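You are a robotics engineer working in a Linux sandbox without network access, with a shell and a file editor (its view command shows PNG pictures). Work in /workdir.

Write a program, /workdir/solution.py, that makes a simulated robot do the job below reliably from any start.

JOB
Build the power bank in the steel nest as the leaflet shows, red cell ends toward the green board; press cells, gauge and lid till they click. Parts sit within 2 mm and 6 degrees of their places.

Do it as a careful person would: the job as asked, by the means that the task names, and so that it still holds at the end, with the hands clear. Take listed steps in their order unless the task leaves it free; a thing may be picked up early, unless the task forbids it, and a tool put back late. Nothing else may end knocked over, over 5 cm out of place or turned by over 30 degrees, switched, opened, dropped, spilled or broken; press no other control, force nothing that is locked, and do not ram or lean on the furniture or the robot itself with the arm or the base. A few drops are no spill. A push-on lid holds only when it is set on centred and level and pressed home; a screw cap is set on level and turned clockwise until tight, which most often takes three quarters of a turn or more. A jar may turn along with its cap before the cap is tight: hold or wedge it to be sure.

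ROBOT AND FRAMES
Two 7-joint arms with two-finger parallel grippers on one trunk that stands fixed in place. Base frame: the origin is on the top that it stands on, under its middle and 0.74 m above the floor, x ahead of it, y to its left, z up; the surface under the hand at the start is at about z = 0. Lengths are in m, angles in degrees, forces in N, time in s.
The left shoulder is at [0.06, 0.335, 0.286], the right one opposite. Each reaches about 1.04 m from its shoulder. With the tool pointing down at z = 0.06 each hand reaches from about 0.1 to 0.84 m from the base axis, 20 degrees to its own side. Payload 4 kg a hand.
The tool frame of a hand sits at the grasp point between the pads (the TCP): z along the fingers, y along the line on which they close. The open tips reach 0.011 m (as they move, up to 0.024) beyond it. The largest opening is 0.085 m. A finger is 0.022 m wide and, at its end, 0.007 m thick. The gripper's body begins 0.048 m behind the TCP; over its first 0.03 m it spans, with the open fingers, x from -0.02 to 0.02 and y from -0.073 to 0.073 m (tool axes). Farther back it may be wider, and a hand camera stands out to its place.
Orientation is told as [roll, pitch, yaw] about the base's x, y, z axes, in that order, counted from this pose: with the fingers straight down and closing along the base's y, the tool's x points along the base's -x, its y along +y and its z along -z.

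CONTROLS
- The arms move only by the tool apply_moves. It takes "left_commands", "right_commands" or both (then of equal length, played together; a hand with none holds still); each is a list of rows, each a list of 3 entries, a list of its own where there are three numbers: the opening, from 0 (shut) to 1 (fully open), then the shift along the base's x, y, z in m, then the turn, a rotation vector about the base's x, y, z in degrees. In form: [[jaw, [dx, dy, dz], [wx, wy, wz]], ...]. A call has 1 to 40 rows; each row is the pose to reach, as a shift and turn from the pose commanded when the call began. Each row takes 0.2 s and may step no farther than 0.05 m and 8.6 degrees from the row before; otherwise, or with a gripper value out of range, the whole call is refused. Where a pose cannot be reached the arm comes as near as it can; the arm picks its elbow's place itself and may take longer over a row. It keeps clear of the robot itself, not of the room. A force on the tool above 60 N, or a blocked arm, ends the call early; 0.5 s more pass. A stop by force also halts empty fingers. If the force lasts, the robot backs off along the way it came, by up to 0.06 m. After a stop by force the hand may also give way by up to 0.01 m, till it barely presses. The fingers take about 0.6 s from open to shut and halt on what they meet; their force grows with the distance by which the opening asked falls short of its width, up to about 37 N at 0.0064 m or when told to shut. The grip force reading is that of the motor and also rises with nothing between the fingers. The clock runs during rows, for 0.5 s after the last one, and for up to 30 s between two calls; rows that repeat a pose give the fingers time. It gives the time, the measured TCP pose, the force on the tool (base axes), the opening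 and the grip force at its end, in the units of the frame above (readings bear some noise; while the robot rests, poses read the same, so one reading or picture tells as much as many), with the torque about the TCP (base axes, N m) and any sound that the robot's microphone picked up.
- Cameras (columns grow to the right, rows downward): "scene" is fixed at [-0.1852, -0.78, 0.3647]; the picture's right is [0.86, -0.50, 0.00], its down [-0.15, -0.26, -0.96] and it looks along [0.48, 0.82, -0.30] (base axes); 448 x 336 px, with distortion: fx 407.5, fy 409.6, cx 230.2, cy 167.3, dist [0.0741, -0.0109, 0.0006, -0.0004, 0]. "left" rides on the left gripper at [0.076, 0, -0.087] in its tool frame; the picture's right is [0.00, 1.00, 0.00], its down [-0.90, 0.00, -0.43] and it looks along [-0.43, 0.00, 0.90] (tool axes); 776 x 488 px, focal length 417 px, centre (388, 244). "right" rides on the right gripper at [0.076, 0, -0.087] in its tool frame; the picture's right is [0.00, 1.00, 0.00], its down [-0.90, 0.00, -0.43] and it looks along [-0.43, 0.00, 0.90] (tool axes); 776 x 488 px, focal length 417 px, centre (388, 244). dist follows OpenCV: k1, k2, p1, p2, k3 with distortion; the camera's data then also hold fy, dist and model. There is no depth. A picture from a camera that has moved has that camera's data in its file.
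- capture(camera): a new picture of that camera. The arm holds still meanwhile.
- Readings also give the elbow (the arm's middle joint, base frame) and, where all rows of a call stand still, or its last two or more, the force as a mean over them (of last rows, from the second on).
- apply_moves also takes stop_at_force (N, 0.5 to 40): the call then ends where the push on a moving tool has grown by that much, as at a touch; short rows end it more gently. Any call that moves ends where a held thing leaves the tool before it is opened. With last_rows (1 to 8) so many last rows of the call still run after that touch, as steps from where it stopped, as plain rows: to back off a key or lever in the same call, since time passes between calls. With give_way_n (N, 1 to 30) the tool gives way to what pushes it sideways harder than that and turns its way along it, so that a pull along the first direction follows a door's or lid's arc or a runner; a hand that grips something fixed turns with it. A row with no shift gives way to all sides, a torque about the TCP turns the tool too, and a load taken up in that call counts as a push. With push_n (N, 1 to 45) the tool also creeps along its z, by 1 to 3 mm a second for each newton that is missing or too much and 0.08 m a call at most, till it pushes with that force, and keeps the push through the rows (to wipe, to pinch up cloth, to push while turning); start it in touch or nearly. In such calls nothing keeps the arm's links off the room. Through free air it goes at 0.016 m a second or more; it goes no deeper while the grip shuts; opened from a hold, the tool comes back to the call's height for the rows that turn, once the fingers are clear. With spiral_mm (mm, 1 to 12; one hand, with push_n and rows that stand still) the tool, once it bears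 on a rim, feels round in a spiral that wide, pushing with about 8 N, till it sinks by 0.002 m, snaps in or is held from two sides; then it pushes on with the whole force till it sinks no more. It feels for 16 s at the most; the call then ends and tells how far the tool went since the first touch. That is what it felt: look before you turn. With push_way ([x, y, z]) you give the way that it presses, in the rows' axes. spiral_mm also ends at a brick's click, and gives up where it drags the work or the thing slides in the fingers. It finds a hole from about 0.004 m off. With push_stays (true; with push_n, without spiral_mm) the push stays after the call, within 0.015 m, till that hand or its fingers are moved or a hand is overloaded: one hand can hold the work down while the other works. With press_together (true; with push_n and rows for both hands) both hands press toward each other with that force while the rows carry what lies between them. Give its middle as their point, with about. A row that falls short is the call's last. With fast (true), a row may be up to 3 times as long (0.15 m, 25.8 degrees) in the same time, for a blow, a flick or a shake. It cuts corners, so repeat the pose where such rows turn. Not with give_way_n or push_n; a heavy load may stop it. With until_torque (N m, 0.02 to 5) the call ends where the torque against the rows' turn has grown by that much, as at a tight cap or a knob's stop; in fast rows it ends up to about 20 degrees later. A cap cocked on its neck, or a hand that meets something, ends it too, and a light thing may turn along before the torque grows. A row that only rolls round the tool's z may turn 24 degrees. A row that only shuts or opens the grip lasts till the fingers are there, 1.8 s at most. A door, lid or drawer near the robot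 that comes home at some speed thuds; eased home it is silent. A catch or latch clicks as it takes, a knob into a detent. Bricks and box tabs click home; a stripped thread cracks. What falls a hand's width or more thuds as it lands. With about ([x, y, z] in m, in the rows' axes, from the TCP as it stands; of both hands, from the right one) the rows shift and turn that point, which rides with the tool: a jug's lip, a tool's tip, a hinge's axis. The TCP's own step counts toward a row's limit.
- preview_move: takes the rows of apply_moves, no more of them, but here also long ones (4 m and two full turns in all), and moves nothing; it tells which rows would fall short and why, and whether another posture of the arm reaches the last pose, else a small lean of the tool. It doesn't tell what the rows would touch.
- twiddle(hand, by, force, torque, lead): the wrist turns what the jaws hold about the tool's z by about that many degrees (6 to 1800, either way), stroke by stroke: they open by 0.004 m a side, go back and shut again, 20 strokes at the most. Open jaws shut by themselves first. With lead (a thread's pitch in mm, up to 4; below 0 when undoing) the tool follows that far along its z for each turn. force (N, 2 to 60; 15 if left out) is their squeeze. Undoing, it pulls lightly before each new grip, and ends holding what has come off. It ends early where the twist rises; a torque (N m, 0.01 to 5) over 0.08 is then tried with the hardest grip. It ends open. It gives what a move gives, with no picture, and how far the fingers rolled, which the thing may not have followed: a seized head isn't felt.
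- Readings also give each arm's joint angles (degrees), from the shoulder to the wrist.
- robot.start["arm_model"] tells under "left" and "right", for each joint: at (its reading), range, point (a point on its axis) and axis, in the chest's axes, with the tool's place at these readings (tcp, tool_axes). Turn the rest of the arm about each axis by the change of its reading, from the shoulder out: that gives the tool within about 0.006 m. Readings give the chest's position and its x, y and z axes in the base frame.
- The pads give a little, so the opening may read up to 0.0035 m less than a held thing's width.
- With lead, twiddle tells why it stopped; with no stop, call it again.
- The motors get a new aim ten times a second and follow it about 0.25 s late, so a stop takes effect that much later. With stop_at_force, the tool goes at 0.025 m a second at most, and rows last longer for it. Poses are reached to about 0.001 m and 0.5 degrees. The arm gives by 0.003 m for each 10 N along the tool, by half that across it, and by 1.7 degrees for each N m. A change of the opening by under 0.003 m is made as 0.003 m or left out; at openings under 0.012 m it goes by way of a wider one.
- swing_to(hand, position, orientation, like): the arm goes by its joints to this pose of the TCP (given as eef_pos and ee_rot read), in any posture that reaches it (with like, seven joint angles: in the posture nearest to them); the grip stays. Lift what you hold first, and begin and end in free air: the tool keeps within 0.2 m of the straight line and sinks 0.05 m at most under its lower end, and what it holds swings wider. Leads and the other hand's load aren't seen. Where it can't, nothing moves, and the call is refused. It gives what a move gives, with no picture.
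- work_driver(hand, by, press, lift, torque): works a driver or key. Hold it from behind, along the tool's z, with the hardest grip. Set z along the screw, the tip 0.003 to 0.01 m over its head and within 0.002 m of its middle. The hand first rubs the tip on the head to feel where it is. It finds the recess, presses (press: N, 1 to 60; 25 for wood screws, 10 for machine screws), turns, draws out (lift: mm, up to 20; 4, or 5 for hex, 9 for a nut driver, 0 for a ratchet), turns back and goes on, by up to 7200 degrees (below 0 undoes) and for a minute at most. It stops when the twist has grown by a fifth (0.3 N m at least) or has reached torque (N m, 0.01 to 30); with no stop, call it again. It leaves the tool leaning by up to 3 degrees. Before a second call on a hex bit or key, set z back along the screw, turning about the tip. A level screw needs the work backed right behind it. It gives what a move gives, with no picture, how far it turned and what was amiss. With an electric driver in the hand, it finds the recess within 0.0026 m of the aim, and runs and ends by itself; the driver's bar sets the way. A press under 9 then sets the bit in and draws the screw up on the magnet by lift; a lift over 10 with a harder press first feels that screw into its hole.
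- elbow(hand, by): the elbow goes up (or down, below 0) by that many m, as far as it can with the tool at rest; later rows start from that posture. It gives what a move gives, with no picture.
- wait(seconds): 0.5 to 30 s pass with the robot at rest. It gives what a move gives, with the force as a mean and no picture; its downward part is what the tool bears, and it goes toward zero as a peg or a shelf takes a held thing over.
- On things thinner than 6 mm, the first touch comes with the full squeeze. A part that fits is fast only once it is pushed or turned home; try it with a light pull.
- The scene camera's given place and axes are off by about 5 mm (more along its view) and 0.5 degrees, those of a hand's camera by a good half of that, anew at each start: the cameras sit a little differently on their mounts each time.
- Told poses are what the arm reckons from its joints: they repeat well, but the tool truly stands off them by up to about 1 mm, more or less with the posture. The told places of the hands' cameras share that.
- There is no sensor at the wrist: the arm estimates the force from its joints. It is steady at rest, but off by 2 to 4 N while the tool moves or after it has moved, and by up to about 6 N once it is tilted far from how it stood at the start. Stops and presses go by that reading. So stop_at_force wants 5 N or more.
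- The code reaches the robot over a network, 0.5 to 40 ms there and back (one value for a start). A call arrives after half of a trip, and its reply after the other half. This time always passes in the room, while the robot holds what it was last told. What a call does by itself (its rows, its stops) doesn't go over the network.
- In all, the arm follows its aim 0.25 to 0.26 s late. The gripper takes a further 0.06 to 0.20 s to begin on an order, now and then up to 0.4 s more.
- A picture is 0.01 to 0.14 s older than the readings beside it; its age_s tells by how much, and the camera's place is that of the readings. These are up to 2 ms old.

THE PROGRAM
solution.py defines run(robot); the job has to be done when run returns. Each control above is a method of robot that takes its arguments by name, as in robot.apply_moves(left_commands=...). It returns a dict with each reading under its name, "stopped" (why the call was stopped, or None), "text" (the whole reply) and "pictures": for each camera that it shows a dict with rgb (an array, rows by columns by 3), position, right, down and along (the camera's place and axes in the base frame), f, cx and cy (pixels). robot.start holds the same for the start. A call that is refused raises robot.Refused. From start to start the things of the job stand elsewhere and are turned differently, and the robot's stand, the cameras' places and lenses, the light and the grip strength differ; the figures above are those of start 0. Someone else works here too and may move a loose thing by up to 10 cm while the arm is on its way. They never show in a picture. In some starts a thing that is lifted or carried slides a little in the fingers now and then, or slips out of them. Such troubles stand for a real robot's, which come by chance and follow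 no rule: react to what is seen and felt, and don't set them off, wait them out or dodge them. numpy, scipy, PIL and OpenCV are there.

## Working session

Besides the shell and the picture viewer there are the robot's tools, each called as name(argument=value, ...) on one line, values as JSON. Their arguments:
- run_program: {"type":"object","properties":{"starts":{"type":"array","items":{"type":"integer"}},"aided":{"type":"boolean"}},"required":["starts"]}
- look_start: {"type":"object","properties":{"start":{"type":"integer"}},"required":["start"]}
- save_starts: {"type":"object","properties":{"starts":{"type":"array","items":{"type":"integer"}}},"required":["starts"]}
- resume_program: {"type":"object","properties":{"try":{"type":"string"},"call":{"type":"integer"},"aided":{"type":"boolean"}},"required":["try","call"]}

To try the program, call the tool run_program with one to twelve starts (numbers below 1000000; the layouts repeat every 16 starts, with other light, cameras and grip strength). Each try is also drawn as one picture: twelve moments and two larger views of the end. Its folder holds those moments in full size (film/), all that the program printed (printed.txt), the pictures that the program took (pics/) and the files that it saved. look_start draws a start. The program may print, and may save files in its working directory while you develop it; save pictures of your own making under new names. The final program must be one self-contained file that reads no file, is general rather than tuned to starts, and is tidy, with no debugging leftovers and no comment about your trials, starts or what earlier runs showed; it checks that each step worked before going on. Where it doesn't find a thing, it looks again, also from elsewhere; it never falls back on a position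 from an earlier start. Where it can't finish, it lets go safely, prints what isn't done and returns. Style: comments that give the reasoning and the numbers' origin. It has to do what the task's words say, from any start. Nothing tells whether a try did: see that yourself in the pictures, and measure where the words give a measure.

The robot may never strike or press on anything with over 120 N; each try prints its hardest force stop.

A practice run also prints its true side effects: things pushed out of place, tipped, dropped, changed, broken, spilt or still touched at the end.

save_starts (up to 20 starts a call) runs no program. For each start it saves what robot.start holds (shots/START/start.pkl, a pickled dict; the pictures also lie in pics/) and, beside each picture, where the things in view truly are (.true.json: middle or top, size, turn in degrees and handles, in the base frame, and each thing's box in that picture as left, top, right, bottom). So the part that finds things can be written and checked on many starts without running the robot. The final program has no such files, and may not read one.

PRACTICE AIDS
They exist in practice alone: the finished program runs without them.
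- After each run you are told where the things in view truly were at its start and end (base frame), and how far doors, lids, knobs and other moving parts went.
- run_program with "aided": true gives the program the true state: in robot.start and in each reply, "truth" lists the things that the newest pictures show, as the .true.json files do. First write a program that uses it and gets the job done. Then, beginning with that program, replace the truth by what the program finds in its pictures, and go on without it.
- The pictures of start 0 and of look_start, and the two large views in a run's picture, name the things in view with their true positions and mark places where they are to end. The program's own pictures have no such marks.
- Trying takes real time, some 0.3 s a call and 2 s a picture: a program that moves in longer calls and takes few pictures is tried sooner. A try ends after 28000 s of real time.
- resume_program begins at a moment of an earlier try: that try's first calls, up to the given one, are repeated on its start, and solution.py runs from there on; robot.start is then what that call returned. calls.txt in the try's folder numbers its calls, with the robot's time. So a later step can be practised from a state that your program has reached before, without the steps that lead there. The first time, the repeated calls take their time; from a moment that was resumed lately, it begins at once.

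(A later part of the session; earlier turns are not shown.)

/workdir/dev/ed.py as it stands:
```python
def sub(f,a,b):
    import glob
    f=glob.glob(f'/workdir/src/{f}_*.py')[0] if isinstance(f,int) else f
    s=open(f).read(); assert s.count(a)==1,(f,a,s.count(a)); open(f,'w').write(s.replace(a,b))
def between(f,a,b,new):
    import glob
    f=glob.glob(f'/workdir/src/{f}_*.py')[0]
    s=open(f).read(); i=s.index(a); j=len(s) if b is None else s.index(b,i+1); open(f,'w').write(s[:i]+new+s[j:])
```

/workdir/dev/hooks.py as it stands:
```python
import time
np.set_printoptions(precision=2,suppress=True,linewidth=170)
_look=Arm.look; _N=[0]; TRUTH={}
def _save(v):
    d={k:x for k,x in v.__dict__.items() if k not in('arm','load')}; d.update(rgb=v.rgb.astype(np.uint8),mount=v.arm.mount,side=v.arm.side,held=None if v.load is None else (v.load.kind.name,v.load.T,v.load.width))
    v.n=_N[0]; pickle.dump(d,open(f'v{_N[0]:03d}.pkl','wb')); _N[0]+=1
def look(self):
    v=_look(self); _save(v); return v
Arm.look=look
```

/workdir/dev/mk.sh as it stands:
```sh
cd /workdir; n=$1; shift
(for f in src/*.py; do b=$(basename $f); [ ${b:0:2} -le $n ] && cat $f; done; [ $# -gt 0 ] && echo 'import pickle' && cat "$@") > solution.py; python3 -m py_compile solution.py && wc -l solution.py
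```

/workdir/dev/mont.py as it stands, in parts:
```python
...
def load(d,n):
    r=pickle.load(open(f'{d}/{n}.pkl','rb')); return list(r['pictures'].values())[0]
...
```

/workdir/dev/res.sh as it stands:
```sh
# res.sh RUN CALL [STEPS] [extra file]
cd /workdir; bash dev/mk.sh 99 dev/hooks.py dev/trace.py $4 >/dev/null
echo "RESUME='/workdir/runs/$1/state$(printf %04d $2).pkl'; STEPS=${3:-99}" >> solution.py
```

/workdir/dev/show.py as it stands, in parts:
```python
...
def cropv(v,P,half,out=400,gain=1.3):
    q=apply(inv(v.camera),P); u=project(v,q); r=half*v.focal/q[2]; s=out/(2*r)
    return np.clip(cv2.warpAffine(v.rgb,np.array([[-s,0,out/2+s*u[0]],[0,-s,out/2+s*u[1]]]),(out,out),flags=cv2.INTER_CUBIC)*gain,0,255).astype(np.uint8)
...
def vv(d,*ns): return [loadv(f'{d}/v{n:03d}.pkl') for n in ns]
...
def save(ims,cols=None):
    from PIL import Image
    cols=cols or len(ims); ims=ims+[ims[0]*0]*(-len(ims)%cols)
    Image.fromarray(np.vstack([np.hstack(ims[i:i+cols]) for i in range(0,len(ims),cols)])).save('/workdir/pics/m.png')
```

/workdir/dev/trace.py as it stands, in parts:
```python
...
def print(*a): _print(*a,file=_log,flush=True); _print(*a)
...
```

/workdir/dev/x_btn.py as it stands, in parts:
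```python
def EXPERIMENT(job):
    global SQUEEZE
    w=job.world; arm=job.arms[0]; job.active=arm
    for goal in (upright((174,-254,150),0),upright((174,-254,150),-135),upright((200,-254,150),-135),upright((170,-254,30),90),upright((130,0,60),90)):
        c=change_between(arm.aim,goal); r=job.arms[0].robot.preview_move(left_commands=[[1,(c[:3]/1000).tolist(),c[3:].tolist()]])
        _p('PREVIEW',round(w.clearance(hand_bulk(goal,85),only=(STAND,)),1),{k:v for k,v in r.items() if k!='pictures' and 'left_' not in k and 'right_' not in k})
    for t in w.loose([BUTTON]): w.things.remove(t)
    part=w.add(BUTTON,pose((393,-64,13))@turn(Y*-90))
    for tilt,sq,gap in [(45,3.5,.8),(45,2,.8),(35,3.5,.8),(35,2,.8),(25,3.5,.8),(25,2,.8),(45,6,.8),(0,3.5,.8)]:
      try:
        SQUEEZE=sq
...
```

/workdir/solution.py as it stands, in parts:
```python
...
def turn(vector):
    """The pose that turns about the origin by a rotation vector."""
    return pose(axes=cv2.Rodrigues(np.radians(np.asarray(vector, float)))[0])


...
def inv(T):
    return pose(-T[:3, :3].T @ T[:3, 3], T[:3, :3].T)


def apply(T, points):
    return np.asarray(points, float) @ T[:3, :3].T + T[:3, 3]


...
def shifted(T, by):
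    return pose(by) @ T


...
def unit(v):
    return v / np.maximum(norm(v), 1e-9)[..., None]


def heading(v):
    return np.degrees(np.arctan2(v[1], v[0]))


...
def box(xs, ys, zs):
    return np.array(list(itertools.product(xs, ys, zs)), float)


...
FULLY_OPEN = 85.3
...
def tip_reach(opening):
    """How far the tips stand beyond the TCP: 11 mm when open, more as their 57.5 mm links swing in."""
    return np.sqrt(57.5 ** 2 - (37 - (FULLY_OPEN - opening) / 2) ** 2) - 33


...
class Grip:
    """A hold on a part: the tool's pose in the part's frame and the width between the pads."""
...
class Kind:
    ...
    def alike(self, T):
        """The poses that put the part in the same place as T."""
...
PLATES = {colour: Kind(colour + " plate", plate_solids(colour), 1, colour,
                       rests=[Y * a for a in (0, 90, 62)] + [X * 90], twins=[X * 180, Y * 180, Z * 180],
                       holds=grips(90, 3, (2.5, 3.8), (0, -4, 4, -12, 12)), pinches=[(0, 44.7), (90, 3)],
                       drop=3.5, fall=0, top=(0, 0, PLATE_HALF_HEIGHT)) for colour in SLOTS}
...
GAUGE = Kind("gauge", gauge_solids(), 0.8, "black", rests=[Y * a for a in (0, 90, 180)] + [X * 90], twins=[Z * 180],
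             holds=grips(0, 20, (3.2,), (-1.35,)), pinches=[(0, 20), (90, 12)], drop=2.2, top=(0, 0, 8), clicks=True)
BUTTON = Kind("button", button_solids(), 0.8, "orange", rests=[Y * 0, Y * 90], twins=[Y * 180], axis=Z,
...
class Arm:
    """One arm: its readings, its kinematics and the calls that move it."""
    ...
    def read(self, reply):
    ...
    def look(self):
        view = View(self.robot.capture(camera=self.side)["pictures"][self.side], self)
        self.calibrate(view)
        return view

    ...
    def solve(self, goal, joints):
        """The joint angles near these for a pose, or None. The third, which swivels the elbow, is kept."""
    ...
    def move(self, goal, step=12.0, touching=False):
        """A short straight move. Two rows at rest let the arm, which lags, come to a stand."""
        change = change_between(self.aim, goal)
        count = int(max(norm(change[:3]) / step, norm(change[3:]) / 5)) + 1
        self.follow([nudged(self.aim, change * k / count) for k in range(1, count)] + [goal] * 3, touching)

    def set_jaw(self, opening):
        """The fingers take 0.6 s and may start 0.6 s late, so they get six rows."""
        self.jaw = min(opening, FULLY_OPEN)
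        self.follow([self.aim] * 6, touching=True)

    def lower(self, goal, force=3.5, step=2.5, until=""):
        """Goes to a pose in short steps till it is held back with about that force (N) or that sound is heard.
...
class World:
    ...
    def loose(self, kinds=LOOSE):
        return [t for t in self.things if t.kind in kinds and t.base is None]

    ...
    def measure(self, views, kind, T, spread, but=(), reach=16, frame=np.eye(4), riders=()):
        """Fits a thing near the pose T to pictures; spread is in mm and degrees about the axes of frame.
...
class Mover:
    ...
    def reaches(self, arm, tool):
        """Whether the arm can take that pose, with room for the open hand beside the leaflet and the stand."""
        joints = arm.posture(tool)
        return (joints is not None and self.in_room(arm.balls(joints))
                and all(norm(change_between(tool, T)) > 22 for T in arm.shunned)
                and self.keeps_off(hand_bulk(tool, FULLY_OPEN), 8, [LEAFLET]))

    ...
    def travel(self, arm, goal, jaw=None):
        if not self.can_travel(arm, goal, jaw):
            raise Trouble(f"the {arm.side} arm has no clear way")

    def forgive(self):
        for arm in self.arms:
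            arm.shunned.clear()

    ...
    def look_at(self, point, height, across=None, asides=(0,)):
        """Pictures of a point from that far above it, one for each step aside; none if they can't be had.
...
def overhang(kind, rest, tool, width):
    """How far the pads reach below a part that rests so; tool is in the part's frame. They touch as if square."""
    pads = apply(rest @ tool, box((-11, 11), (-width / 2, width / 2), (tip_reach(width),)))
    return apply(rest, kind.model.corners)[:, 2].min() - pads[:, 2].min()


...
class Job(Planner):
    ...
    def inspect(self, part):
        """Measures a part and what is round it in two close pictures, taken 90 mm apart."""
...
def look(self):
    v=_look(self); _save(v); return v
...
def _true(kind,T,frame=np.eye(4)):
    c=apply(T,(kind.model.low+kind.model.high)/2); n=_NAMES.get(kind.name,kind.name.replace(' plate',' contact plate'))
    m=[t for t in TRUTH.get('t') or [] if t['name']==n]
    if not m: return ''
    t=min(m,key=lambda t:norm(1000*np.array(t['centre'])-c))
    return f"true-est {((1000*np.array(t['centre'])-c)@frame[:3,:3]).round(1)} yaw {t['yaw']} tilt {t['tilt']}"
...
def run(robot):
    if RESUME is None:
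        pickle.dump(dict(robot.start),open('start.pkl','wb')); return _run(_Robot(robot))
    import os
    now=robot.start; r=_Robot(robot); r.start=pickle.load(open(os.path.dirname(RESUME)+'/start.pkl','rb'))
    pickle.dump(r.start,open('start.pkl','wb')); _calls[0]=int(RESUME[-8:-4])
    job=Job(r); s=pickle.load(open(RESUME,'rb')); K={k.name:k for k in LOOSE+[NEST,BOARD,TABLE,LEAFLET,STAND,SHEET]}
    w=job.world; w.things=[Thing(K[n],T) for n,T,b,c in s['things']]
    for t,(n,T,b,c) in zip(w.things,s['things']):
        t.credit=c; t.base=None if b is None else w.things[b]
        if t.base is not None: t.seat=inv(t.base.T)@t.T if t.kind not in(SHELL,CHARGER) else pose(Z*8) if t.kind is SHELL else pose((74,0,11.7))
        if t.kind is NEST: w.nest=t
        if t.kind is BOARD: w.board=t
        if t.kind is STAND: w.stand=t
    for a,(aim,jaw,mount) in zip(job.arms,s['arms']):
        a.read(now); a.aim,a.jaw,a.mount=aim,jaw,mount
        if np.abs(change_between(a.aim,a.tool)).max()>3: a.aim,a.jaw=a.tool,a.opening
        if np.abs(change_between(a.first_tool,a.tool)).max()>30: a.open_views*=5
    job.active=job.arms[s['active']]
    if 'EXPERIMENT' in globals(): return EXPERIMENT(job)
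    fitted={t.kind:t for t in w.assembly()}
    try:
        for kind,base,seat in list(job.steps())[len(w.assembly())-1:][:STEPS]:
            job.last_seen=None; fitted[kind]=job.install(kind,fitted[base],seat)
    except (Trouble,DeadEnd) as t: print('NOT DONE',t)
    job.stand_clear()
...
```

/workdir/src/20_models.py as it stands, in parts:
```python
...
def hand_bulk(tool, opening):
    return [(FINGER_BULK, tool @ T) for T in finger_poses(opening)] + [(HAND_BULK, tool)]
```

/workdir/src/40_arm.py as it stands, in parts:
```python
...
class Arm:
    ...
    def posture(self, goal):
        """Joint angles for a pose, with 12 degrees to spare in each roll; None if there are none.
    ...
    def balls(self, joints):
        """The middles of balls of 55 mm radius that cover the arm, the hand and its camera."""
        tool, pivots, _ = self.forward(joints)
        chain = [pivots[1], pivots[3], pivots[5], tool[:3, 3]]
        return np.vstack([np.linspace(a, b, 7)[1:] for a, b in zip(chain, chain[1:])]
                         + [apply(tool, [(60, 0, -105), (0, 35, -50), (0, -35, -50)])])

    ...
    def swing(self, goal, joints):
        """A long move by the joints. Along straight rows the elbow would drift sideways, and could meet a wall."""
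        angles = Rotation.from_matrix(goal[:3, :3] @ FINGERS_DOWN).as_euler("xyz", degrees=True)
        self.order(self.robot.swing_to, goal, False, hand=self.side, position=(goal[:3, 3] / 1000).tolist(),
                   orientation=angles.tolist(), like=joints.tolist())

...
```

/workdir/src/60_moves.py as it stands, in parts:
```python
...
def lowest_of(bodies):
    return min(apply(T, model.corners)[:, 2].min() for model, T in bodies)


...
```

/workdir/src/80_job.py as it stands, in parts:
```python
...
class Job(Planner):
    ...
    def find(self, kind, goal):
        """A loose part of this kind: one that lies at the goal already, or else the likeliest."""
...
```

```bash
cd /workdir; cat > /tmp/e.py <<'E'
exec(open('/workdir/dev/ed.py').read())
sub(25,'drop=2.2, top=(0, 0, 8)','drop=2.8, top=(0, 0, 8)')
E
python3 /tmp/e.py; bash dev/mk.sh 99 dev/hooks.py dev/trace.py; python3 -m pyflakes solution.py 2>/dev/null | head; cat > /tmp/c.py <<'E'
exec(open('/workdir/dev/plantest.py').read())
for s in (9,6,13):
    r=types.SimpleNamespace(start=pickle.load(open(f'shots/{s}/start.pkl','rb')))
    Arm.calibrate=lambda s,v:None
    j=Job(r)
    def sw(a,goal,joints): print('   swing',a.side,goal[:3,3].round(),joints.round()); a.aim=a.tool=goal; a.joints=joints
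    def mv(a,goal,**k): a.joints=a.solve(goal,a.joints); a.aim=a.tool=goal
    Arm.swing=sw; Arm.move=mv; Arm.look=lambda s:1
    ahead = turn(Z * heading(sum(arm.tool[:3, 3] for arm in j.arms)))
    for arm in j.arms: arm.move(shifted(arm.aim, Z * max(0, 310 - arm.aim[2, 3])), step=30)
    t=time.time(); print(j.look_at(apply(ahead,(310,0,0)),400,heading(ahead[:3,1])),time.time()-t)
E
OMP_NUM_THREADS=1 python3 /tmp/c.py
```

```text
1843 solution.py
   swing left [263. -26. 313.] [ 60.  14.   0.  89.  -0.  77. 126.]
[1] 0.01719355583190918
   swing right [ 246. -135.  470.] [ 46.  -5.   0.  81.  -0. 104.  91.]
   swing left [237. 117. 313.] [ 50.  -4.   0. 109.  -0.  75. 104.]
[1] 0.05409812927246094
   swing left [259. -49. 313.] [ 62.  17.   0.  86.   0.  78. 129.]
[1] 0.017421245574951172
```

run_program(starts=[9,1,3,10], aided=true)

```text
start 9: the program ran to its end; ended at 469 s after 225 calls; force stops 0; side effects: none; picture: runs/026_start9/film.png
truly, at the start (base frame, m): power bank shell middle [0.431, -0.078, 0.016], turned -90.0 degrees; black contact plate middle [0.382, -0.008, 0.017], turned 18.0 degrees; yellow contact plate middle [0.383, -0.277, 0.017], turned 102.0 degrees; red contact plate middle [0.158, -0.293, 0.007], turned -23.0 degrees; charger board middle [0.258, -0.229, 0.02], turned 0.0 degrees; push button middle [0.329, -0.332, 0.014], turned 141.0 degrees; round cell middle [0.304, 0.142, 0.017], turned -169.0 degrees; round cell middle [0.389, 0.149, 0.017], turned -94.0 degrees; round cell middle [0.394, 0.046, 0.017], turned 3.0 degrees; round cell middle [0.195, 0.178, 0.017], turned 168.0 degrees; charge gauge middle [0.288, -0.299, 0.02], turned -90.0 degrees; power bank lid middle [0.161, -0.066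, 0.013], turned 107.0 degrees; power bank leaflet middle [0.577, -0.084, 0.133], turned -89.0 degrees; assembly nest middle [0.305, -0.064, 0.015], turned -90.0 degrees; battery job board middle [0.313, -0.064, 0.008], turned -90.0 degrees
truly, at the end (base frame, m): power bank shell middle [0.305, -0.064, 0.024], turned -90.0 degrees; black contact plate middle [0.26, -0.051, 0.019], turned -23.0 degrees; yellow contact plate middle [0.383, -0.277, 0.017], turned 102.0 degrees; red contact plate middle [0.157, -0.293, 0.007], turned -24.0 degrees; charger board middle [0.258, -0.229, 0.02], turned 0.0 degrees; push button middle [0.329, -0.332, 0.014], turned 141.0 degrees; round cell middle [0.304, 0.142, 0.017], turned -169.0 degrees; round cell middle [0.389, 0.149, 0.017], turned -93.0 degrees; round cell middle [0.394, 0.046, 0.017], turned 3.0 degrees; round cell middle [0.195, 0.178, 0.017], turned 168.0 degrees; charge gauge middle [0.288, -0.299, 0.02], turned -90.0 degrees; power bank lid middle [0.161, -0.066, 0.013], turned 107.0 degrees; assembly nest middle [0.305, -0.064, 0.015], turned -90.0 degrees; battery job board middle [0.313, -0.064, 0.008], turned -90.0 degrees; power bank leaflet middle [0.577, -0.084, 0.133], turned -89.0 degrees
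shell: the shell has moved
black plate: a move was refused (it found no way there; nothing moved)
black plate: stopped (left hand): the held thing left the tool; the commanded pose is now the measured one
black plate: the fingers can't get at the black plate
black plate: the fingers can't get at the black plate
black plate: the fingers can't get at the black plate
black plate: the fingers can't get at the black plate
black plate: the fingers can't get at the black plate
black plate: the fingers can't get at the black plate
black plate: the fingers can't get at the black plate
black plate: the fingers can't get at the black plate
black plate: the fingers can't get at the black plate
black plate: the fingers can't get at the black plate
black plate: the fingers can't get at the black plate
black plate: the fingers can't get at the black plate
black plate: the fingers can't get at the black plate
Stopped because the black plate couldn't be fitted. Not fitted: black plate, yellow plate, red plate, cell, cell, cell, cell, charger board, gauge, button, lid.

start 1: the program ran to its end; ended at 1033 s after 648 calls; force stops 0; side effects: none; picture: runs/026_start1/film.png
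truly, at the start (base frame, m): power bank shell middle [0.411, -0.064, 0.016], turned -90.0 degrees; black contact plate middle [0.404, -0.187, 0.017], turned -54.0 degrees; yellow contact plate middle [0.347, -0.232, 0.017], turned -156.0 degrees; red contact plate middle [0.367, -0.339, 0.008], turned -103.0 degrees; charger board middle [0.258, -0.229, 0.02], turned 0.0 degrees; push button middle [0.204, -0.237, 0.014], turned 24.0 degrees; round cell middle [0.433, 0.116, 0.017], turned -105.0 degrees; round cell middle [0.349, 0.131, 0.017], turned 90.0 degrees; round cell middle [0.289, 0.131, 0.017], turned 90.0 degrees; round cell middle [0.371, 0.22, 0.014], turned 102.0 degrees; charge gauge middle [0.288, -0.299, 0.02], turned -90.0 degrees; power bank lid middle [0.154, 0.04, 0.012], turned -109.0 degrees; power bank leaflet middle [0.576, -0.084, 0.133], turned -91.0 degrees; assembly nest middle [0.305, -0.064, 0.015], turned -90.0 degrees; battery job board middle [0.313, -0.064, 0.008], turned -90.0 degrees
truly, at the end (base frame, m): power bank shell middle [0.306, -0.065, 0.024], turned -90.0 degrees; charger board middle [0.306, -0.139, 0.032], turned -90.0 degrees; push button middle [0.319, -0.132, 0.035], turned 18.0 degrees; charge gauge middle [0.299, -0.132, 0.033], turned -91.0 degrees; power bank lid middle [0.306, -0.065, 0.033], turned -90.0 degrees; assembly nest middle [0.305, -0.065, 0.015], turned -90.0 degrees; battery job board middle [0.313, -0.064, 0.008], turned -90.0 degrees; power bank leaflet middle [0.576, -0.084, 0.133], turned -91.0 degrees
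The power bank is built.

start 3: the program ran to its end; ended at 877 s after 494 calls; force stops 0; side effects: none; picture: runs/026_start3/film.png
truly, at the start (base frame, m): power bank shell middle [0.427, -0.091, 0.016], turned 89.0 degrees; black contact plate middle [0.307, -0.212, 0.017], turned -50.0 degrees; yellow contact plate middle [0.381, -0.136, 0.017], turned 180.0 degrees; red contact plate middle [0.372, -0.348, 0.005], turned -68.0 degrees; charger board middle [0.258, -0.229, 0.02], turned 0.0 degrees; round cell middle [0.409, 0.131, 0.017], turned -90.0 degrees; round cell middle [0.406, 0.04, 0.017], turned 157.0 degrees; power bank lid middle [0.208, -0.064, 0.014], turned -90.0 degrees; power bank leaflet middle [0.583, -0.056, 0.133], turned -89.0 degrees; assembly nest middle [0.305, -0.064, 0.015], turned -90.0 degrees; battery job board middle [0.313, -0.064, 0.008], turned -90.0 degrees
truly, at the end (base frame, m): power bank shell middle [0.305, -0.064, 0.024], turned -90.0 degrees; black contact plate middle [0.306, 0.024, 0.026], turned -90.0 degrees; yellow contact plate middle [0.305, -0.046, 0.026], turned 90.0 degrees; red contact plate middle [0.393, -0.064, 0.01], turned 143.0 degrees; charger board middle [0.258, -0.229, 0.02], turned 0.0 degrees; round cell middle [0.409, 0.131, 0.017], turned -90.0 degrees; round cell middle [0.406, 0.04, 0.017], turned 157.0 degrees; power bank lid middle [0.208, -0.064, 0.014], turned -90.0 degrees; assembly nest middle [0.305, -0.064, 0.015], turned -90.0 degrees; battery job board middle [0.313, -0.064, 0.008], turned -90.0 degrees; power bank leaflet middle [0.583, -0.056, 0.133], turned -89.0 degrees; microscope job board middle [0.473, -0.064, -0.243], turned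 -90.0 degrees
shell: stopped in row 7 (right hand): the held thing left the tool; the commanded pose is now the measured one
yellow plate: a move was refused (it found no way there; nothing moved)
yellow plate: stopped (left hand): the held thing left the tool; the commanded pose is now the measured one
red plate: the fingers didn't close on the red plate
red plate: the fingers didn't close on the red plate
red plate: the fingers didn't close on the red plate
red plate: stopped in row 5 (right hand): the held thing left the tool; the commanded pose is now the measured one
red plate: stopped in row 3 (right hand): the held thing left the tool; the commanded pose is now the measured one
red plate: stopped in row 3 (right hand): the held thing left the tool; the commanded pose is now the measured one
red plate: a move was refused (it found no way there; nothing moved)
red plate: a move was refused (it found no way there; nothing moved)
red plate: a move was refused (it found no way there; nothing moved)
red plate: a move was refused (it found no way there; nothing moved)
red plate: a move was refused (it found no way there; nothing moved)
red plate: a move was refused (it found no way there; nothing moved)
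red plate: a move was refused (it found no way there; nothing moved)
red plate: a move was refused (it found no way there; nothing moved)
red plate: a move was refused (it found no way there; nothing moved)
Stopped because the red plate couldn't be fitted. Not fitted: red plate, cell, cell, cell, cell, charger board, gauge, button, lid.

start 10: the program ran to its end; ended at 1281 s after 705 calls; force stops 0; side effects: none; picture: runs/026_start10/film.png
truly, at the start (base frame, m): power bank shell middle [0.411, -0.064, 0.016], turned -90.0 degrees; black contact plate middle [0.365, -0.244, 0.017], turned 126.0 degrees; yellow contact plate middle [0.445, -0.223, 0.017], turned -166.0 degrees; red contact plate middle [0.361, -0.351, 0.006], turned -90.0 degrees; charger board middle [0.258, -0.229, 0.02], turned 0.0 degrees; push button middle [0.162, -0.303, 0.006], turned -44.0 degrees; round cell middle [0.398, 0.077, 0.017], turned 118.0 degrees; round cell middle [0.349, 0.131, 0.017], turned 90.0 degrees; round cell middle [0.313, 0.157, 0.017], turned -91.0 degrees; round cell middle [0.465, 0.257, 0.009], turned -32.0 degrees; charge gauge middle [0.288, -0.299, 0.02], turned -90.0 degrees; power bank lid middle [0.174, -0.071, 0.014], turned 73.0 degrees; power bank leaflet middle [0.58, -0.064, 0.133], turned -90.0 degrees; assembly nest middle [0.305, -0.064, 0.015], turned -90.0 degrees; battery job board middle [0.313, -0.064, 0.008], turned -90.0 degrees
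truly, at the end (base frame, m): power bank shell middle [0.305, -0.064, 0.024], turned -90.0 degrees; black contact plate middle [0.305, 0.024, 0.026], turned -90.0 degrees; yellow contact plate middle [0.305, -0.046, 0.026], turned 90.0 degrees; red contact plate middle [0.306, -0.117, 0.026], turned -90.0 degrees; charger board middle [0.306, -0.138, 0.032], turned -90.0 degrees; push button middle [0.162, -0.303, 0.006], turned -44.0 degrees; round cell middle [0.294, -0.082, 0.027], turned -90.0 degrees; round cell middle [0.316, -0.012, 0.027], turned -90.0 degrees; round cell middle [0.294, -0.012, 0.027], turned -90.0 degrees; round cell middle [0.316, -0.082, 0.027], turned -90.0 degrees; charge gauge middle [0.299, -0.131, 0.033], turned -88.0 degrees; power bank lid middle [0.174, -0.071, 0.014], turned 73.0 degrees; assembly nest middle [0.305, -0.064, 0.015], turned -90.0 degrees; battery job board middle [0.313, -0.064, 0.008], turned -90.0 degrees; power bank leaflet middle [0.58, -0.064, 0.133], turned -90.0 degrees
red plate: stopped in row 2 (right hand): the held thing left the tool; the commanded pose is now the measured one
red plate: a move was refused (it found no way there; nothing moved)
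red plate: stopped (right hand): the held thing left the tool; the commanded pose is now the measured one
red plate: a move was refused (it found no way there; nothing moved)
button: the left arm has no clear way
button: the fingers can't get at the button
button: the left arm has no clear way
button: the fingers can't get at the button
button: the left arm has no clear way
button: the fingers can't get at the button
button: the left arm has no clear way
button: the left arm has no clear way
button: the fingers can't get at the button
button: the left arm has no clear way
button: the fingers can't get at the button
button: the left arm has no clear way
button: the fingers can't get at the button
button: the left arm has no clear way
button: the fingers can't get at the button
button: the left arm has no clear way
Stopped because the button couldn't be fitted. Not fitted: button, lid.
```

```bash
cd /workdir; cat > dev/lg.sh <<'E'
# lg.sh RUN from to n
grep -v ' ref \|fits\|load 8' /workdir/runs/$1/log.txt | awk "/$2/,/$3/" | sed -E 's/ +/ /g; s/0000000000+[0-9]//g; s/\{[^}]*\}//; s/in nest \[[^]]*\] \[[^]]*\]//; s/; the commanded.*//; s/ [0-9]+s\]/]/; s/F \[[^]]*\]//' | grep -v '!! stopped' | cut -c1-140 | head -${4:-30}
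E
bash dev/lg.sh 026_start3 '== red plate' Stopped 48; bash dev/lg.sh 026_start1 '== red plate' DONE 16
```

```text
[276 v42] ===== red plate
[282 v44] seen red plate at [ 372. -348.5 5. ]  right true-est [ 0. -0.5 0. ] yaw -69.0 tilt 119
[282 v44] plan right w 44.7 pen 43.0 open 58.7 yaw -69 tilt 15 stage [393.05 -64.47 12.53]
[285 v45] last look 0.82 [ 0.06 -0.07 0.26 -0.37 -0.12 0.06]
[293 v45] lower ()  short 0.08  open 58.8 
red plate: the fingers didn't close on the red plate
[302 v47] seen red plate at [ 369.9 -348.9 2.3]  right true-est [ 0.1 -0.1 -0.3] yaw -76.0 tilt 90
[302 v47] plan right w 44.7 pen 19.8 open 58.7 yaw -76 tilt 45 stage [393.08 -44.47 18.68]
[306 v48] last look 0.8 [0.31 0.26 0.21 0.18 0.04 0.09]
[314 v48] lower ()  short -0.11  open 58.8 
red plate: the fingers didn't close on the red plate
[323 v50] seen red plate at [ 368.9 -344.2 2.3]  right true-est [ 0.1 0.2 -0.3] yaw -86.0 tilt 90
[323 v50] plan right w 44.7 pen 19.8 open 58.7 yaw -266 tilt 45 stage [393.05 -64.47 18.68]
[327 v51] last look 0.75 [0.32 0.62 0.26 0.25 0.02 0.06]
[335 v51] lower ()  short -0.22  open 58.0 
red plate: the fingers didn't close on the red plate
[344 v53] seen red plate at [ 367.8 -342.6 2.7]  right true-est [ 0.2 -0.4 -0.7] yaw -90.0 tilt 90
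[344 v53] plan right w 44.7 pen 31.5 open 58.7 yaw 90 tilt 0 stage [393.05 -64.47 10.67]
[347 v54] last look 0.66 [ 0.03 0.11 -0.06 -0.61 0.02 0.11]
[354 v54] lower ()  short 0.35  open 58.4 
red plate: stopped in row 5 (right hand): the held thing left the tool
[362 v56] seen red plate at [ 371.1 -342.7 2.5]  right true-est [-0.1 -0.3 -0.5] yaw -90.0 tilt 90
[362 v56] plan right w 44.7 pen 47.3 open 58.7 yaw -270 tilt 22 stage [393.05 -64.47 10.55]
[367 v57] last look 0.78 [ 0.16 0.07 -0. -0.17 0.03 0.02]
[375 v57] lower ()  short 0.23  open 58.8 
red plate: stopped in row 3 (right hand): the held thing left the tool
[383 v59] seen red plate at [ 369.8 -343.1 2.3]  right true-est [ 0.2 0.1 -0.3] yaw -90.0 tilt 90
[383 v59] plan right w 44.7 pen 31.5 open 58.7 yaw -90 tilt 0 stage [393.05 -64.47 10.33]
[386 v60] last look 0.57 [-0.23 0.27 0.16 0.36 0.08 0.08]
[394 v60] lower ()  short 0.31  open 58.4 
[396 v60] picked 44.5 -3.3
[400 v61] load 30 0.72 [ 0.1 -0.2 -0.11 0.3 -0.59 0.39] 0.36 true-est [-0.3 -0.5 -0.4] yaw -178.0 tilt 90
[404 v61] lower ()  short 0.15  open 44.5 
red plate: stopped in row 3 (right hand): the held thing left the tool
[416 v64] seen red plate at [393.9 -60.6 10.6]  right true-est [ 0.1 -0.4 -0.6] yaw 143.0 tilt 90
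[416 v64] plan right w 44.7 pen 9.5 open 58.7 yaw -179 tilt 55 stage [ 312.85 -244.38 16.76]
[422 v65] last look 0.87 [ 0.27 -0.21 0.27 -0.09 0.05 0.01]
[430 v65] lower ()  short 0.54  open 58.4 
[432 v65] picked 45.199999999999996 21.2
red plate: a move was refused (it found no way there; nothing moved)
red plate: a move was refused (it found no way there; nothing moved)
red plate: a move was refused (it found no way there; nothing moved)
red plate: a move was refused (it found no way there; nothing moved)
red plate: a move was refused (it found no way there; nothing moved)
red plate: a move was refused (it found no way there; nothing moved)
red plate: a move was refused (it found no way there; nothing moved)
[436 v66] load 30 0.81 [ 0.29 -0.05 -0.49 0.07 1.46 -0. ] 0.29 true-est [-0.7 0.5 0.7] yaw 172.0 tilt 90
[441 v66] lower ()  short -0.33  open 45.199999999999996 
[144 v24] ===== red plate
[150 v26] seen red plate at [ 367. -338.7 8.4]  right true-est [-0. -0.3 -0.4] yaw -103.0 tilt 100
[150 v26] plan left w 44.7 pen 5.4 open 58.7 yaw -230 tilt 51 stage [213.16 -63.92 16.06]
[155 v27] last look 0.83 [-0.25 0.07 0.19 0.11 0.05 0.24]
[164 v27] lower ()  short 0.98  open 58.3 
[166 v27] picked 45.0 -1.8
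[170 v28] load 30 0.73 [ 1.03 -0.01 0.89 1.69 2.18 -1.05] 0.26 true-est [-0.3 0.4 0.1] yaw -30.0 tilt 175
[175 v28] lower ()  short -0.11  open 45.0 
[179 v28] lower ()  short 6.29  open 45.0 
[188 v30] seen red plate at [212.8 -64.2 16.6]  left true-est [0.2 0.2 0.4] yaw -29.0 tilt 180
[188 v30] plan left w 3 pen 0 open 17 yaw 61 tilt 0 stage None
[191 v31] last look 0.75 [-0.02 0.1 0.08 0.14 -0.02 -0.02]
[199 v31] lower ()  short 0.31  open 17.0 
[201 v31] picked 3.1 -2.9
[205 v32] load 30 0.43 [ 0.59 -0.03 -1.43 -0.24 0.07 0.04] 1.71 true-est [-1.2 -0. 1.1] yaw 90.0 tilt 178
[215 v32] lower ()  short -0.13  open 2.8 
```

```bash
cd /workdir; cat > dev/x_flat.py <<'E'
def EXPERIMENT(job):
    np.set_printoptions(precision=2,suppress=True,linewidth=170)
    K=PLATES['red']; part=job.world.loose([K])[0]; job.inspect(part)
    for tilt,raised,squeeze in VARIANTS:
      try:
        # the part's frame with its flat side up
        lying=max((T for T in K.alike(part.T) if T[2,0]>0),key=lambda T:T[:3,1]@WAY)
        t=90-tilt; g0=Grip((0,0,0),0,44.7,t); on=turn(Y*t)
        zc=6.0 if tilt else 0
        best=None
        for spot in box(np.arange(-14,14,.1),(0,),np.arange(-14,14,.2)):
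            g=Grip(spot,0,44.7,t) if False else None
        low=overhang(K,lying,g0.tool,44.7)
        tool=shifted(lying@g0.tool,Z*(low+raised))
        if tilt:
            pads=apply(tool,box((-11,11),(0,),(tip_reach(44.7),))); A=pads[np.argmin(pads[:,2])]
            back=unit(-tool[:3,2]*[1,1,0]); want=lying[:3,3]+back*ALONG
            tool=shifted(tool,(want-A)*[1,1,0])
        arm=job.arms[1]
        if not job.reaches(arm,tool): tool=tool@turn(Z*180)
        rel=inv(lying)@tool
        job.travel(arm,shifted(tool,Z*38),FULLY_OPEN)
        fit=job.world.measure([arm.look()],K,lying,(3,3,.25,.5,.5,5),[part],reach=20); tool=fit.T@rel; part.T=fit.T
        tr=_true(K,fit.T)
        arm.jaw=58.7; arm.move(shifted(tool,Z*26)); arm.set_jaw(58.7); arm.move(shifted(tool,Z*12),touching=True)
        short=arm.lower(tool,force=8,step=6); z0=arm.tool[2,3]
        res=[]
        try:
            arm.set_jaw(44.7-squeeze); res+=[arm.opening,arm.tool[2,3]-z0,arm.force[2]]
            arm.move(shifted(tool,Z*6),step=3,touching=True); res+=[arm.opening]
            arm.move(shifted(tool,Z*1.5),step=3,touching=True); res+=[arm.opening]
        except Trouble as e: res+=[-1]
        _print((tilt,raised,squeeze),'short',round(short,2),np.array(res),tr[8:28])
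        arm.set_jaw(60); arm.move(shifted(tool,Z*30),touching=True)
      except Trouble as e: _print((tilt,raised,squeeze),e)
      job.forgive()
WAY=X; ALONG=0
VARIANTS=[(0,0.5,3.5),(0,-0.4,3.5),(0,-1.5,3.5),(0,0.5,1.2),(0,-0.4,1.2),(0,-1.5,1.2),(0,0.5,7),(0,-0.4,7),(0,1.2,2),(0,0,2)]
E
ls runs/026_start3/state*; bash dev/res.sh 026_start3 276 1 dev/x_flat.py; sed -i 's/_calls\[0\]=int(RESUME\[-8:-4\])/_calls[0]=int(RESUME[-8:-4])/' solution.py
```

```text
runs/026_start3/state0025.pkl
runs/026_start3/state0088.pkl
runs/026_start3/state0129.pkl
runs/026_start3/state0276.pkl
```

resume_program(try="026_start3", call=302, aided=true)

```text
start 3: the program ran to its end; ended at 757 s after 152 calls; force stops 0; side effects: none; picture: runs/027_start3/film.png
truly, at the start (base frame, m): power bank shell middle [0.427, -0.091, 0.016], turned 89.0 degrees; black contact plate middle [0.307, -0.212, 0.017], turned -50.0 degrees; yellow contact plate middle [0.381, -0.136, 0.017], turned 180.0 degrees; red contact plate middle [0.372, -0.348, 0.005], turned -68.0 degrees; charger board middle [0.258, -0.229, 0.02], turned 0.0 degrees; round cell middle [0.409, 0.131, 0.017], turned -90.0 degrees; round cell middle [0.406, 0.04, 0.017], turned 157.0 degrees; power bank lid middle [0.208, -0.064, 0.014], turned -90.0 degrees; power bank leaflet middle [0.583, -0.056, 0.133], turned -89.0 degrees; assembly nest middle [0.305, -0.064, 0.015], turned -90.0 degrees; battery job board middle [0.313, -0.064, 0.008], turned -90.0 degrees
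truly, at the end (base frame, m): power bank shell middle [0.305, -0.064, 0.024], turned -90.0 degrees; black contact plate middle [0.305, 0.024, 0.026], turned -90.0 degrees; yellow contact plate middle [0.409, -0.049, 0.01], turned -34.0 degrees; red contact plate middle [0.358, -0.343, 0.002], turned -90.0 degrees; charger board middle [0.258, -0.229, 0.02], turned 0.0 degrees; round cell middle [0.409, 0.131, 0.017], turned -90.0 degrees; round cell middle [0.406, 0.04, 0.017], turned 157.0 degrees; charge gauge middle [0.288, -0.299, 0.02], turned -90.0 degrees; power bank lid middle [0.208, -0.064, 0.014], turned -90.0 degrees; assembly nest middle [0.305, -0.064, 0.015], turned -90.0 degrees; battery job board middle [0.313, -0.064, 0.008], turned -90.0 degrees; power bank leaflet middle [0.583, -0.056, 0.133], turned -89.0 degrees; clamp knob middle [0.368, -0.326, -0.239], turned -90.0 degrees; microscope job board middle [0.473, -0.064, -0.243], turned -90.0 degrees
(0, 0.5, 3.5) short 0.12 [41.2  0.2  1.1 41.2 41.2]  [ 0.3 -0.2 -0.4] ya
(0, -0.4, 3.5) short 0.48 [41.6  0.5  1.3 41.2 41.2]  [ 0.2 -0.4 -0.5] ya
(0, -1.5, 3.5) short 0.4 [44.9  0.6  3.3 44.9 44.9]  [ 0.6 -1.6 -3.4] ya
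(0, 0.5, 1.2) short -0.34 [44.9  0.  -0.2 44.9 44.9]  [ 0.2 -1.3 -3.3] ya
(0, -0.4, 1.2) short 0.23 [44.9  0.2  3.1 44.9 44.9]  [ 0.1 -0.9 -3.1] ya
(0, -1.5, 1.2) short 0.04 [-1]  [ 0.2 -1.  -3. ] ya
(0, 0.5, 7) short 0.29 [37.6  0.2 -0.1 37.2 37.2]  [-0.1 -0.8 -2.9] ya
(0, -0.4, 7) short -0.06 [37.6  1.4  3.8 37.2 37.2]  [ 0.5  0.1 -2.9] ya
(0, 1.2, 2) short 0.14 [42.8  0.1  0.1 42.4 42.4]  [ 0.4 -0.2 -2.8] ya
(0, 0, 2) short 0.43 [42.8  0.1  2.6 42.4 42.4]  [ 0.6 -0.2 -2.6] ya
```

```bash
cd /workdir; cat > /tmp/a.py <<'E'
exec(open('/workdir/dev/show.py').read())
d='runs/027_start3'; vs=vv(d,*range(2,12))
for v in vs: print(v.tool[:3,3],end=' ')
save([cropv(v,np.array([366,-345,2]),35,300,1.1) for v in vs],5)
E
OMP_NUM_THREADS=1 python3 /tmp/a.py; grep "seen" runs/027_start3/log.txt | cut -c1-200
```

```text
[ 375.5 -358.6   63.2] [ 375.8 -358.9   62.3] [ 375.8 -358.3   61.4] [ 373.8 -357.2   63.8] [ 373.7 -358.4   62.3] [ 373.9 -357.7   61.6] [ 373.5 -358.3   62.6] [ 368.7 -355.    62.6] [ 362.  -353.2   64.2] [ 358.5 -352.1   62.7] [282 v1 2s] seen red plate at [ 371.7 -348.5    5.3] in nest [284.77  66.1   -3.69] [  81.7   15.9 -138.5] right true-est [ 0.3 -0.5 -0.3] yaw -69.0 tilt 119
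```

View /workdir/pics/m.png

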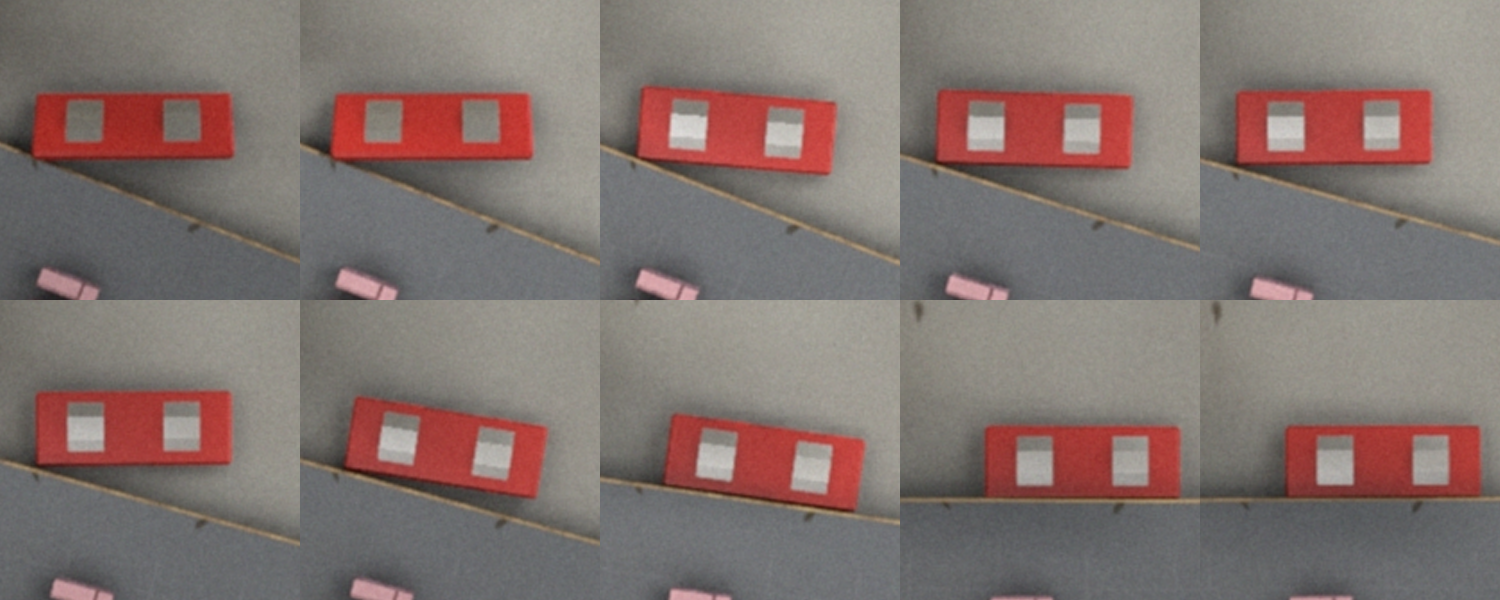

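```bash
cd /workdir; python3 - <<'E'
s=open('dev/x_flat.py').read()
s=s.replace("part=job.world.loose([K])[0]; job.inspect(part)","job.world.things.remove(job.world.loose([K])[0]); job.last_seen=np.array([212,-124,10.]); part=job.find(K,np.eye(4)); job.inspect(part); _print(part.T[:3,3])")
s=s.replace("arm=job.arms[1]","arm=job.arms[0]")
s=s.replace("(0,1.2,2),(0,0,2)]","(0,1.2,2),(0,0,2),(55,0.5,3.5),(55,-0.4,3.5),(55,-1.5,3.5),(55,0.5,1.5),(55,-0.4,1.5),(55,-0.4,7)]").replace("ALONG=0","ALONG=-5")
s=s.replace("key=lambda T:T[:3,1]@WAY)","key=lambda T:T[:3,2]@WAY)").replace("WAY=X;","WAY=Y;")
open('dev/x_flat.py','w').write(s)
E
sed -n '330,338p' runs/023_start13/calls.txt | tr '\n' ';'; bash dev/res.sh 023_start13 259 1 dev/x_flat.py; sed -n '/^def board_solids/,/^def /p' src/20_models.py
```

```text
330 459.7 s apply_moves;331 460.9 s apply_moves;332 460.9 s capture;333 460.9 s preview_move;334 462.3 s apply_moves;335 463.4 s apply_moves;336 463.4 s capture;337 465.8 s preview_move;338 466.9 s apply_moves;def board_solids():
    """The job board with its holders; x is to the right and y toward the leaflet."""
    holders = [(8, 4, 4.5, (x, y + side)) for x in (-219, -171) for y in (-84, -24, 36, 96) for side in (-10, 10)]
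    holders += [(12.5, 14, 9, (x, y)) for x in (150, 195, 240) for y in (57.3, 98.7)]
    holders += [(28, 18, 8, (165, -55)), (8, 16, 8, (235, -25))]
    return [(prism(rounded(270, 145, 4, pieces=2), 0, BOARD_TOP), "slate")] + [
        (prism(rounded(a / 2, b / 2, 0, at), BOARD_TOP, BOARD_TOP + h), "pink") for a, b, h, at in holders]


# One finger: y is 0 at the pad's face and z is 0 at its tip. Behind the pad come its links.
PAD = np.array([(-11, -37.46), (-11, -3.86), (-9.58, -1.43), (-7.28, 0),
                (7.28, 0), (9.58, -1.43), (11, -3.86), (11, -37.46)])
PAD_SOLIDS = [(prism(PAD, 0.13, 1.61)[:, [0, 2, 1]], "black"), (prism(PAD, 1.61, 7.63)[:, [0, 2, 1]], "pad")]
LINKS = [np.vstack([box((-7.5, 7.5), (7.5, 13.5), (-7,)), box((-8, 8), (7.5, 17), (-30,))]),
         np.vstack([box((-19, 19), (4, 24), (-39, -60)), box((-19, 19), (10, 20), (-34,)),
                    box((-10, 10), (38,), (-50, -60))])]
FINGER = Model(PAD_SOLIDS + [(link, "hand", False) for link in LINKS])  # as the camera sees it
FINGER_BULK = Model([(prism(PAD, 0.13, 7.63)[:, [0, 2, 1]], "pad")] + [(link, "hand") for link in LINKS], 1.5)
FULLY_OPEN = 85.3
FINGERS_DOWN = np.diag([-1.0, 1.0, -1.0])  # the tool's axes at the orientation [0, 0, 0]
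# The camera in the tool frame, from the task's figures; its columns are right, down and along.
CAMERA_MOUNT = pose((76.31, -0.08, -87.07), np.array([(0, 1, 0), (-0.90254, 0, -0.4306), (-0.4306, 0, 0.90254)]).T)
# The gripper's body (the task's figures, then generously), the wrist and the camera's housing.
HAND_BULK = Model([(corners, "hand") for corners in (
    box((-20, 20), (-73, 73), (-48, -78)), prism(rounded(40, 62, 25, pieces=2), -78, -140),
    prism(circle(50, corners=12), -140, -350), apply(CAMERA_MOUNT, box((-24, 24), (-24, 24), (2, -28))),
    box((30, 85), (-24, 24), (-100, -150)))], 8)


def tip_reach(opening):
```

resume_program(try="023_start13", call=336, aided=true)

```text
start 13: the program ran to its end; ended at 753 s after 193 calls; force stops 0; side effects: none; picture: runs/028_start13/film.png
truly, at the start (base frame, m): power bank shell middle [0.411, -0.064, 0.016], turned -90.0 degrees; black contact plate middle [0.464, -0.284, 0.009], turned 3.0 degrees; yellow contact plate middle [0.418, -0.23, 0.017], turned 115.0 degrees; red contact plate middle [0.41, -0.352, 0.006], turned 144.0 degrees; charger board middle [0.258, -0.229, 0.02], turned 0.0 degrees; push button middle [0.206, -0.348, 0.006], turned 24.0 degrees; round cell middle [0.434, 0.102, 0.017], turned 49.0 degrees; round cell middle [0.345, 0.139, 0.017], turned 11.0 degrees; round cell middle [0.289, 0.131, 0.017], turned 90.0 degrees; round cell middle [0.403, 0.219, 0.015], turned 103.0 degrees; charge gauge middle [0.288, -0.299, 0.02], turned -90.0 degrees; power bank lid middle [0.156, 0.08, 0.012], turned 106.0 degrees; power bank leaflet middle [0.58, -0.064, 0.133], turned -90.0 degrees; assembly nest middle [0.305, -0.064, 0.015], turned -90.0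 degrees; battery job board middle [0.313, -0.064, 0.008], turned -90.0 degrees
truly, at the end (base frame, m): power bank shell middle [0.306, -0.064, 0.024], turned -90.0 degrees; black contact plate middle [0.306, 0.024, 0.026], turned -90.0 degrees; yellow contact plate middle [0.306, -0.046, 0.026], turned 90.0 degrees; red contact plate middle [0.213, -0.124, 0.01], turned -60.0 degrees; charger board middle [0.258, -0.229, 0.02], turned 0.0 degrees; push button middle [0.206, -0.348, 0.006], turned 24.0 degrees; round cell middle [0.434, 0.102, 0.017], turned 49.0 degrees; round cell middle [0.345, 0.139, 0.017], turned 11.0 degrees; round cell middle [0.289, 0.131, 0.017], turned 90.0 degrees; round cell middle [0.403, 0.219, 0.015], turned 103.0 degrees; charge gauge middle [0.288, -0.299, 0.02], turned -90.0 degrees; power bank lid middle [0.156, 0.08, 0.012], turned 106.0 degrees; assembly nest middle [0.305, -0.064, 0.015], turned -90.0 degrees; battery job board middle [0.313, -0.064, 0.008], turned -90.0 degrees; power bank leaflet middle [0.58, -0.064, 0.133], turned -90.0 degrees
[ 213.31 -124.4     9.98]
(0, 0.5, 3.5) short -0.0 [45.2  0.1  3.1 45.2 45.2]  [-0.4  0.1 -0.3] ya
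(0, -0.4, 3.5) short 0.1 [45.2  0.   1.9 45.2 45.2]  [-0.6  0.1 -0.4] ya
(0, -1.5, 3.5) short 0.34 [45.2  0.3  4.5 45.2 45.2]  [-0.4 -0.1 -0.5] ya
(0, 0.5, 1.2) short 0.26 [44.8  0.   1.4 44.8 44.8]  [-0.5 -0.5 -0.6] ya
(0, -0.4, 1.2) short 0.25 [45.2  0.1  1.8 45.2 45.2]  [-0.5 -0.1 -0.6] ya
(0, -1.5, 1.2) short 0.43 [45.2  0.2  4.9 45.2 45.2]  [-0.3 -0.4 -0.6] ya
(0, 0.5, 7) short -0.54 [38.   3.2  5.5 38.  38. ]  [-0.3 -0.4 -0.6] ya
(0, -0.4, 7) short -0.08 [45.2  0.   1.4 45.2 45.2]  [ 0.2  0.2 -0.6] ya
(0, 1.2, 2) short -0.13 [-1]  [ 0.4  0.2 -0.6] ya
(0, 0, 2) short 0.03 [45.2  0.1  0.9 45.2 45.2]  [-0.5 -0.1 -0.6] ya
(55, 0.5, 3.5) short 4.96 [41.2  0.3  4.9 41.2 41.2]  [-0.9 -0.  -0.2] ya
(55, -0.4, 3.5) short 4.83 [41.2 -0.2  6.  41.2 41.2]  [-0.7  0.1 -0. ] ya
(55, -1.5, 3.5) a move was refused (it found no way there; nothing moved)
(55, 0.5, 1.5) a move was refused (it found no way there; nothing moved)
(55, -0.4, 1.5) a move was refused (it found no way there; nothing moved)
(55, -0.4, 7) a move was refused (it found no way there; nothing moved)
```

```bash
cd /workdir; tail -8 runs/028_start13/calls.txt | tr '\n' ';'; grep -c refused runs/026_start{3,9,10}/calls.txt; grep -h -m2 -i refus runs/026_start9/calls.txt; cat > dev/x_joint.py <<'E'
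import types
def run(robot):
    np.set_printoptions(precision=1,suppress=True,linewidth=170)
    s=robot.start
    r=types.SimpleNamespace(start=pickle.load(open('/workdir/runs/023_start13/start.pkl','rb')))
    Arm.calibrate=lambda s,v:None
    a,b=Arm(r,'left'),Arm(r,'right'); a.read(s); b.read(s); a.aim=a.tool; a.robot=robot; a.jaw=a.opening
    _print(a.joints,a.tool,b.joints,cdist(a.balls(a.joints),b.balls(b.joints)).min(),lowest_of(hand_bulk(a.tool,60)))
    def sw(G,like):
        try: a.swing(G,like); _print('ok',a.joints,a.joints-like)
        except Trouble as e: _print(e,like)
    T=a.tool
    for dz in (8,8,8,30,60):
        G=shifted(T,Z*dz); sw(G,a.solve(G,a.posture(G)))
    a.move(shifted(T,Z*60))
    for dz in (70,30,8):
        G=shifted(T,Z*dz); sw(G,a.solve(G,a.posture(G)))
E
bash dev/mk.sh 99 dev/hooks.py dev/trace.py dev/x_joint.py
```

```text
518 740.6 s apply_moves;519 742.0 s apply_moves;520 743.9 s apply_moves;521 745.0 s apply_moves;522 746.4 s apply_moves;523 749.1 s apply_moves;524 750.7 s apply_moves;525 752.5 s apply_moves;runs/026_start3/calls.txt:0
runs/026_start9/calls.txt:0
runs/026_start10/calls.txt:0
1860 solution.py
```

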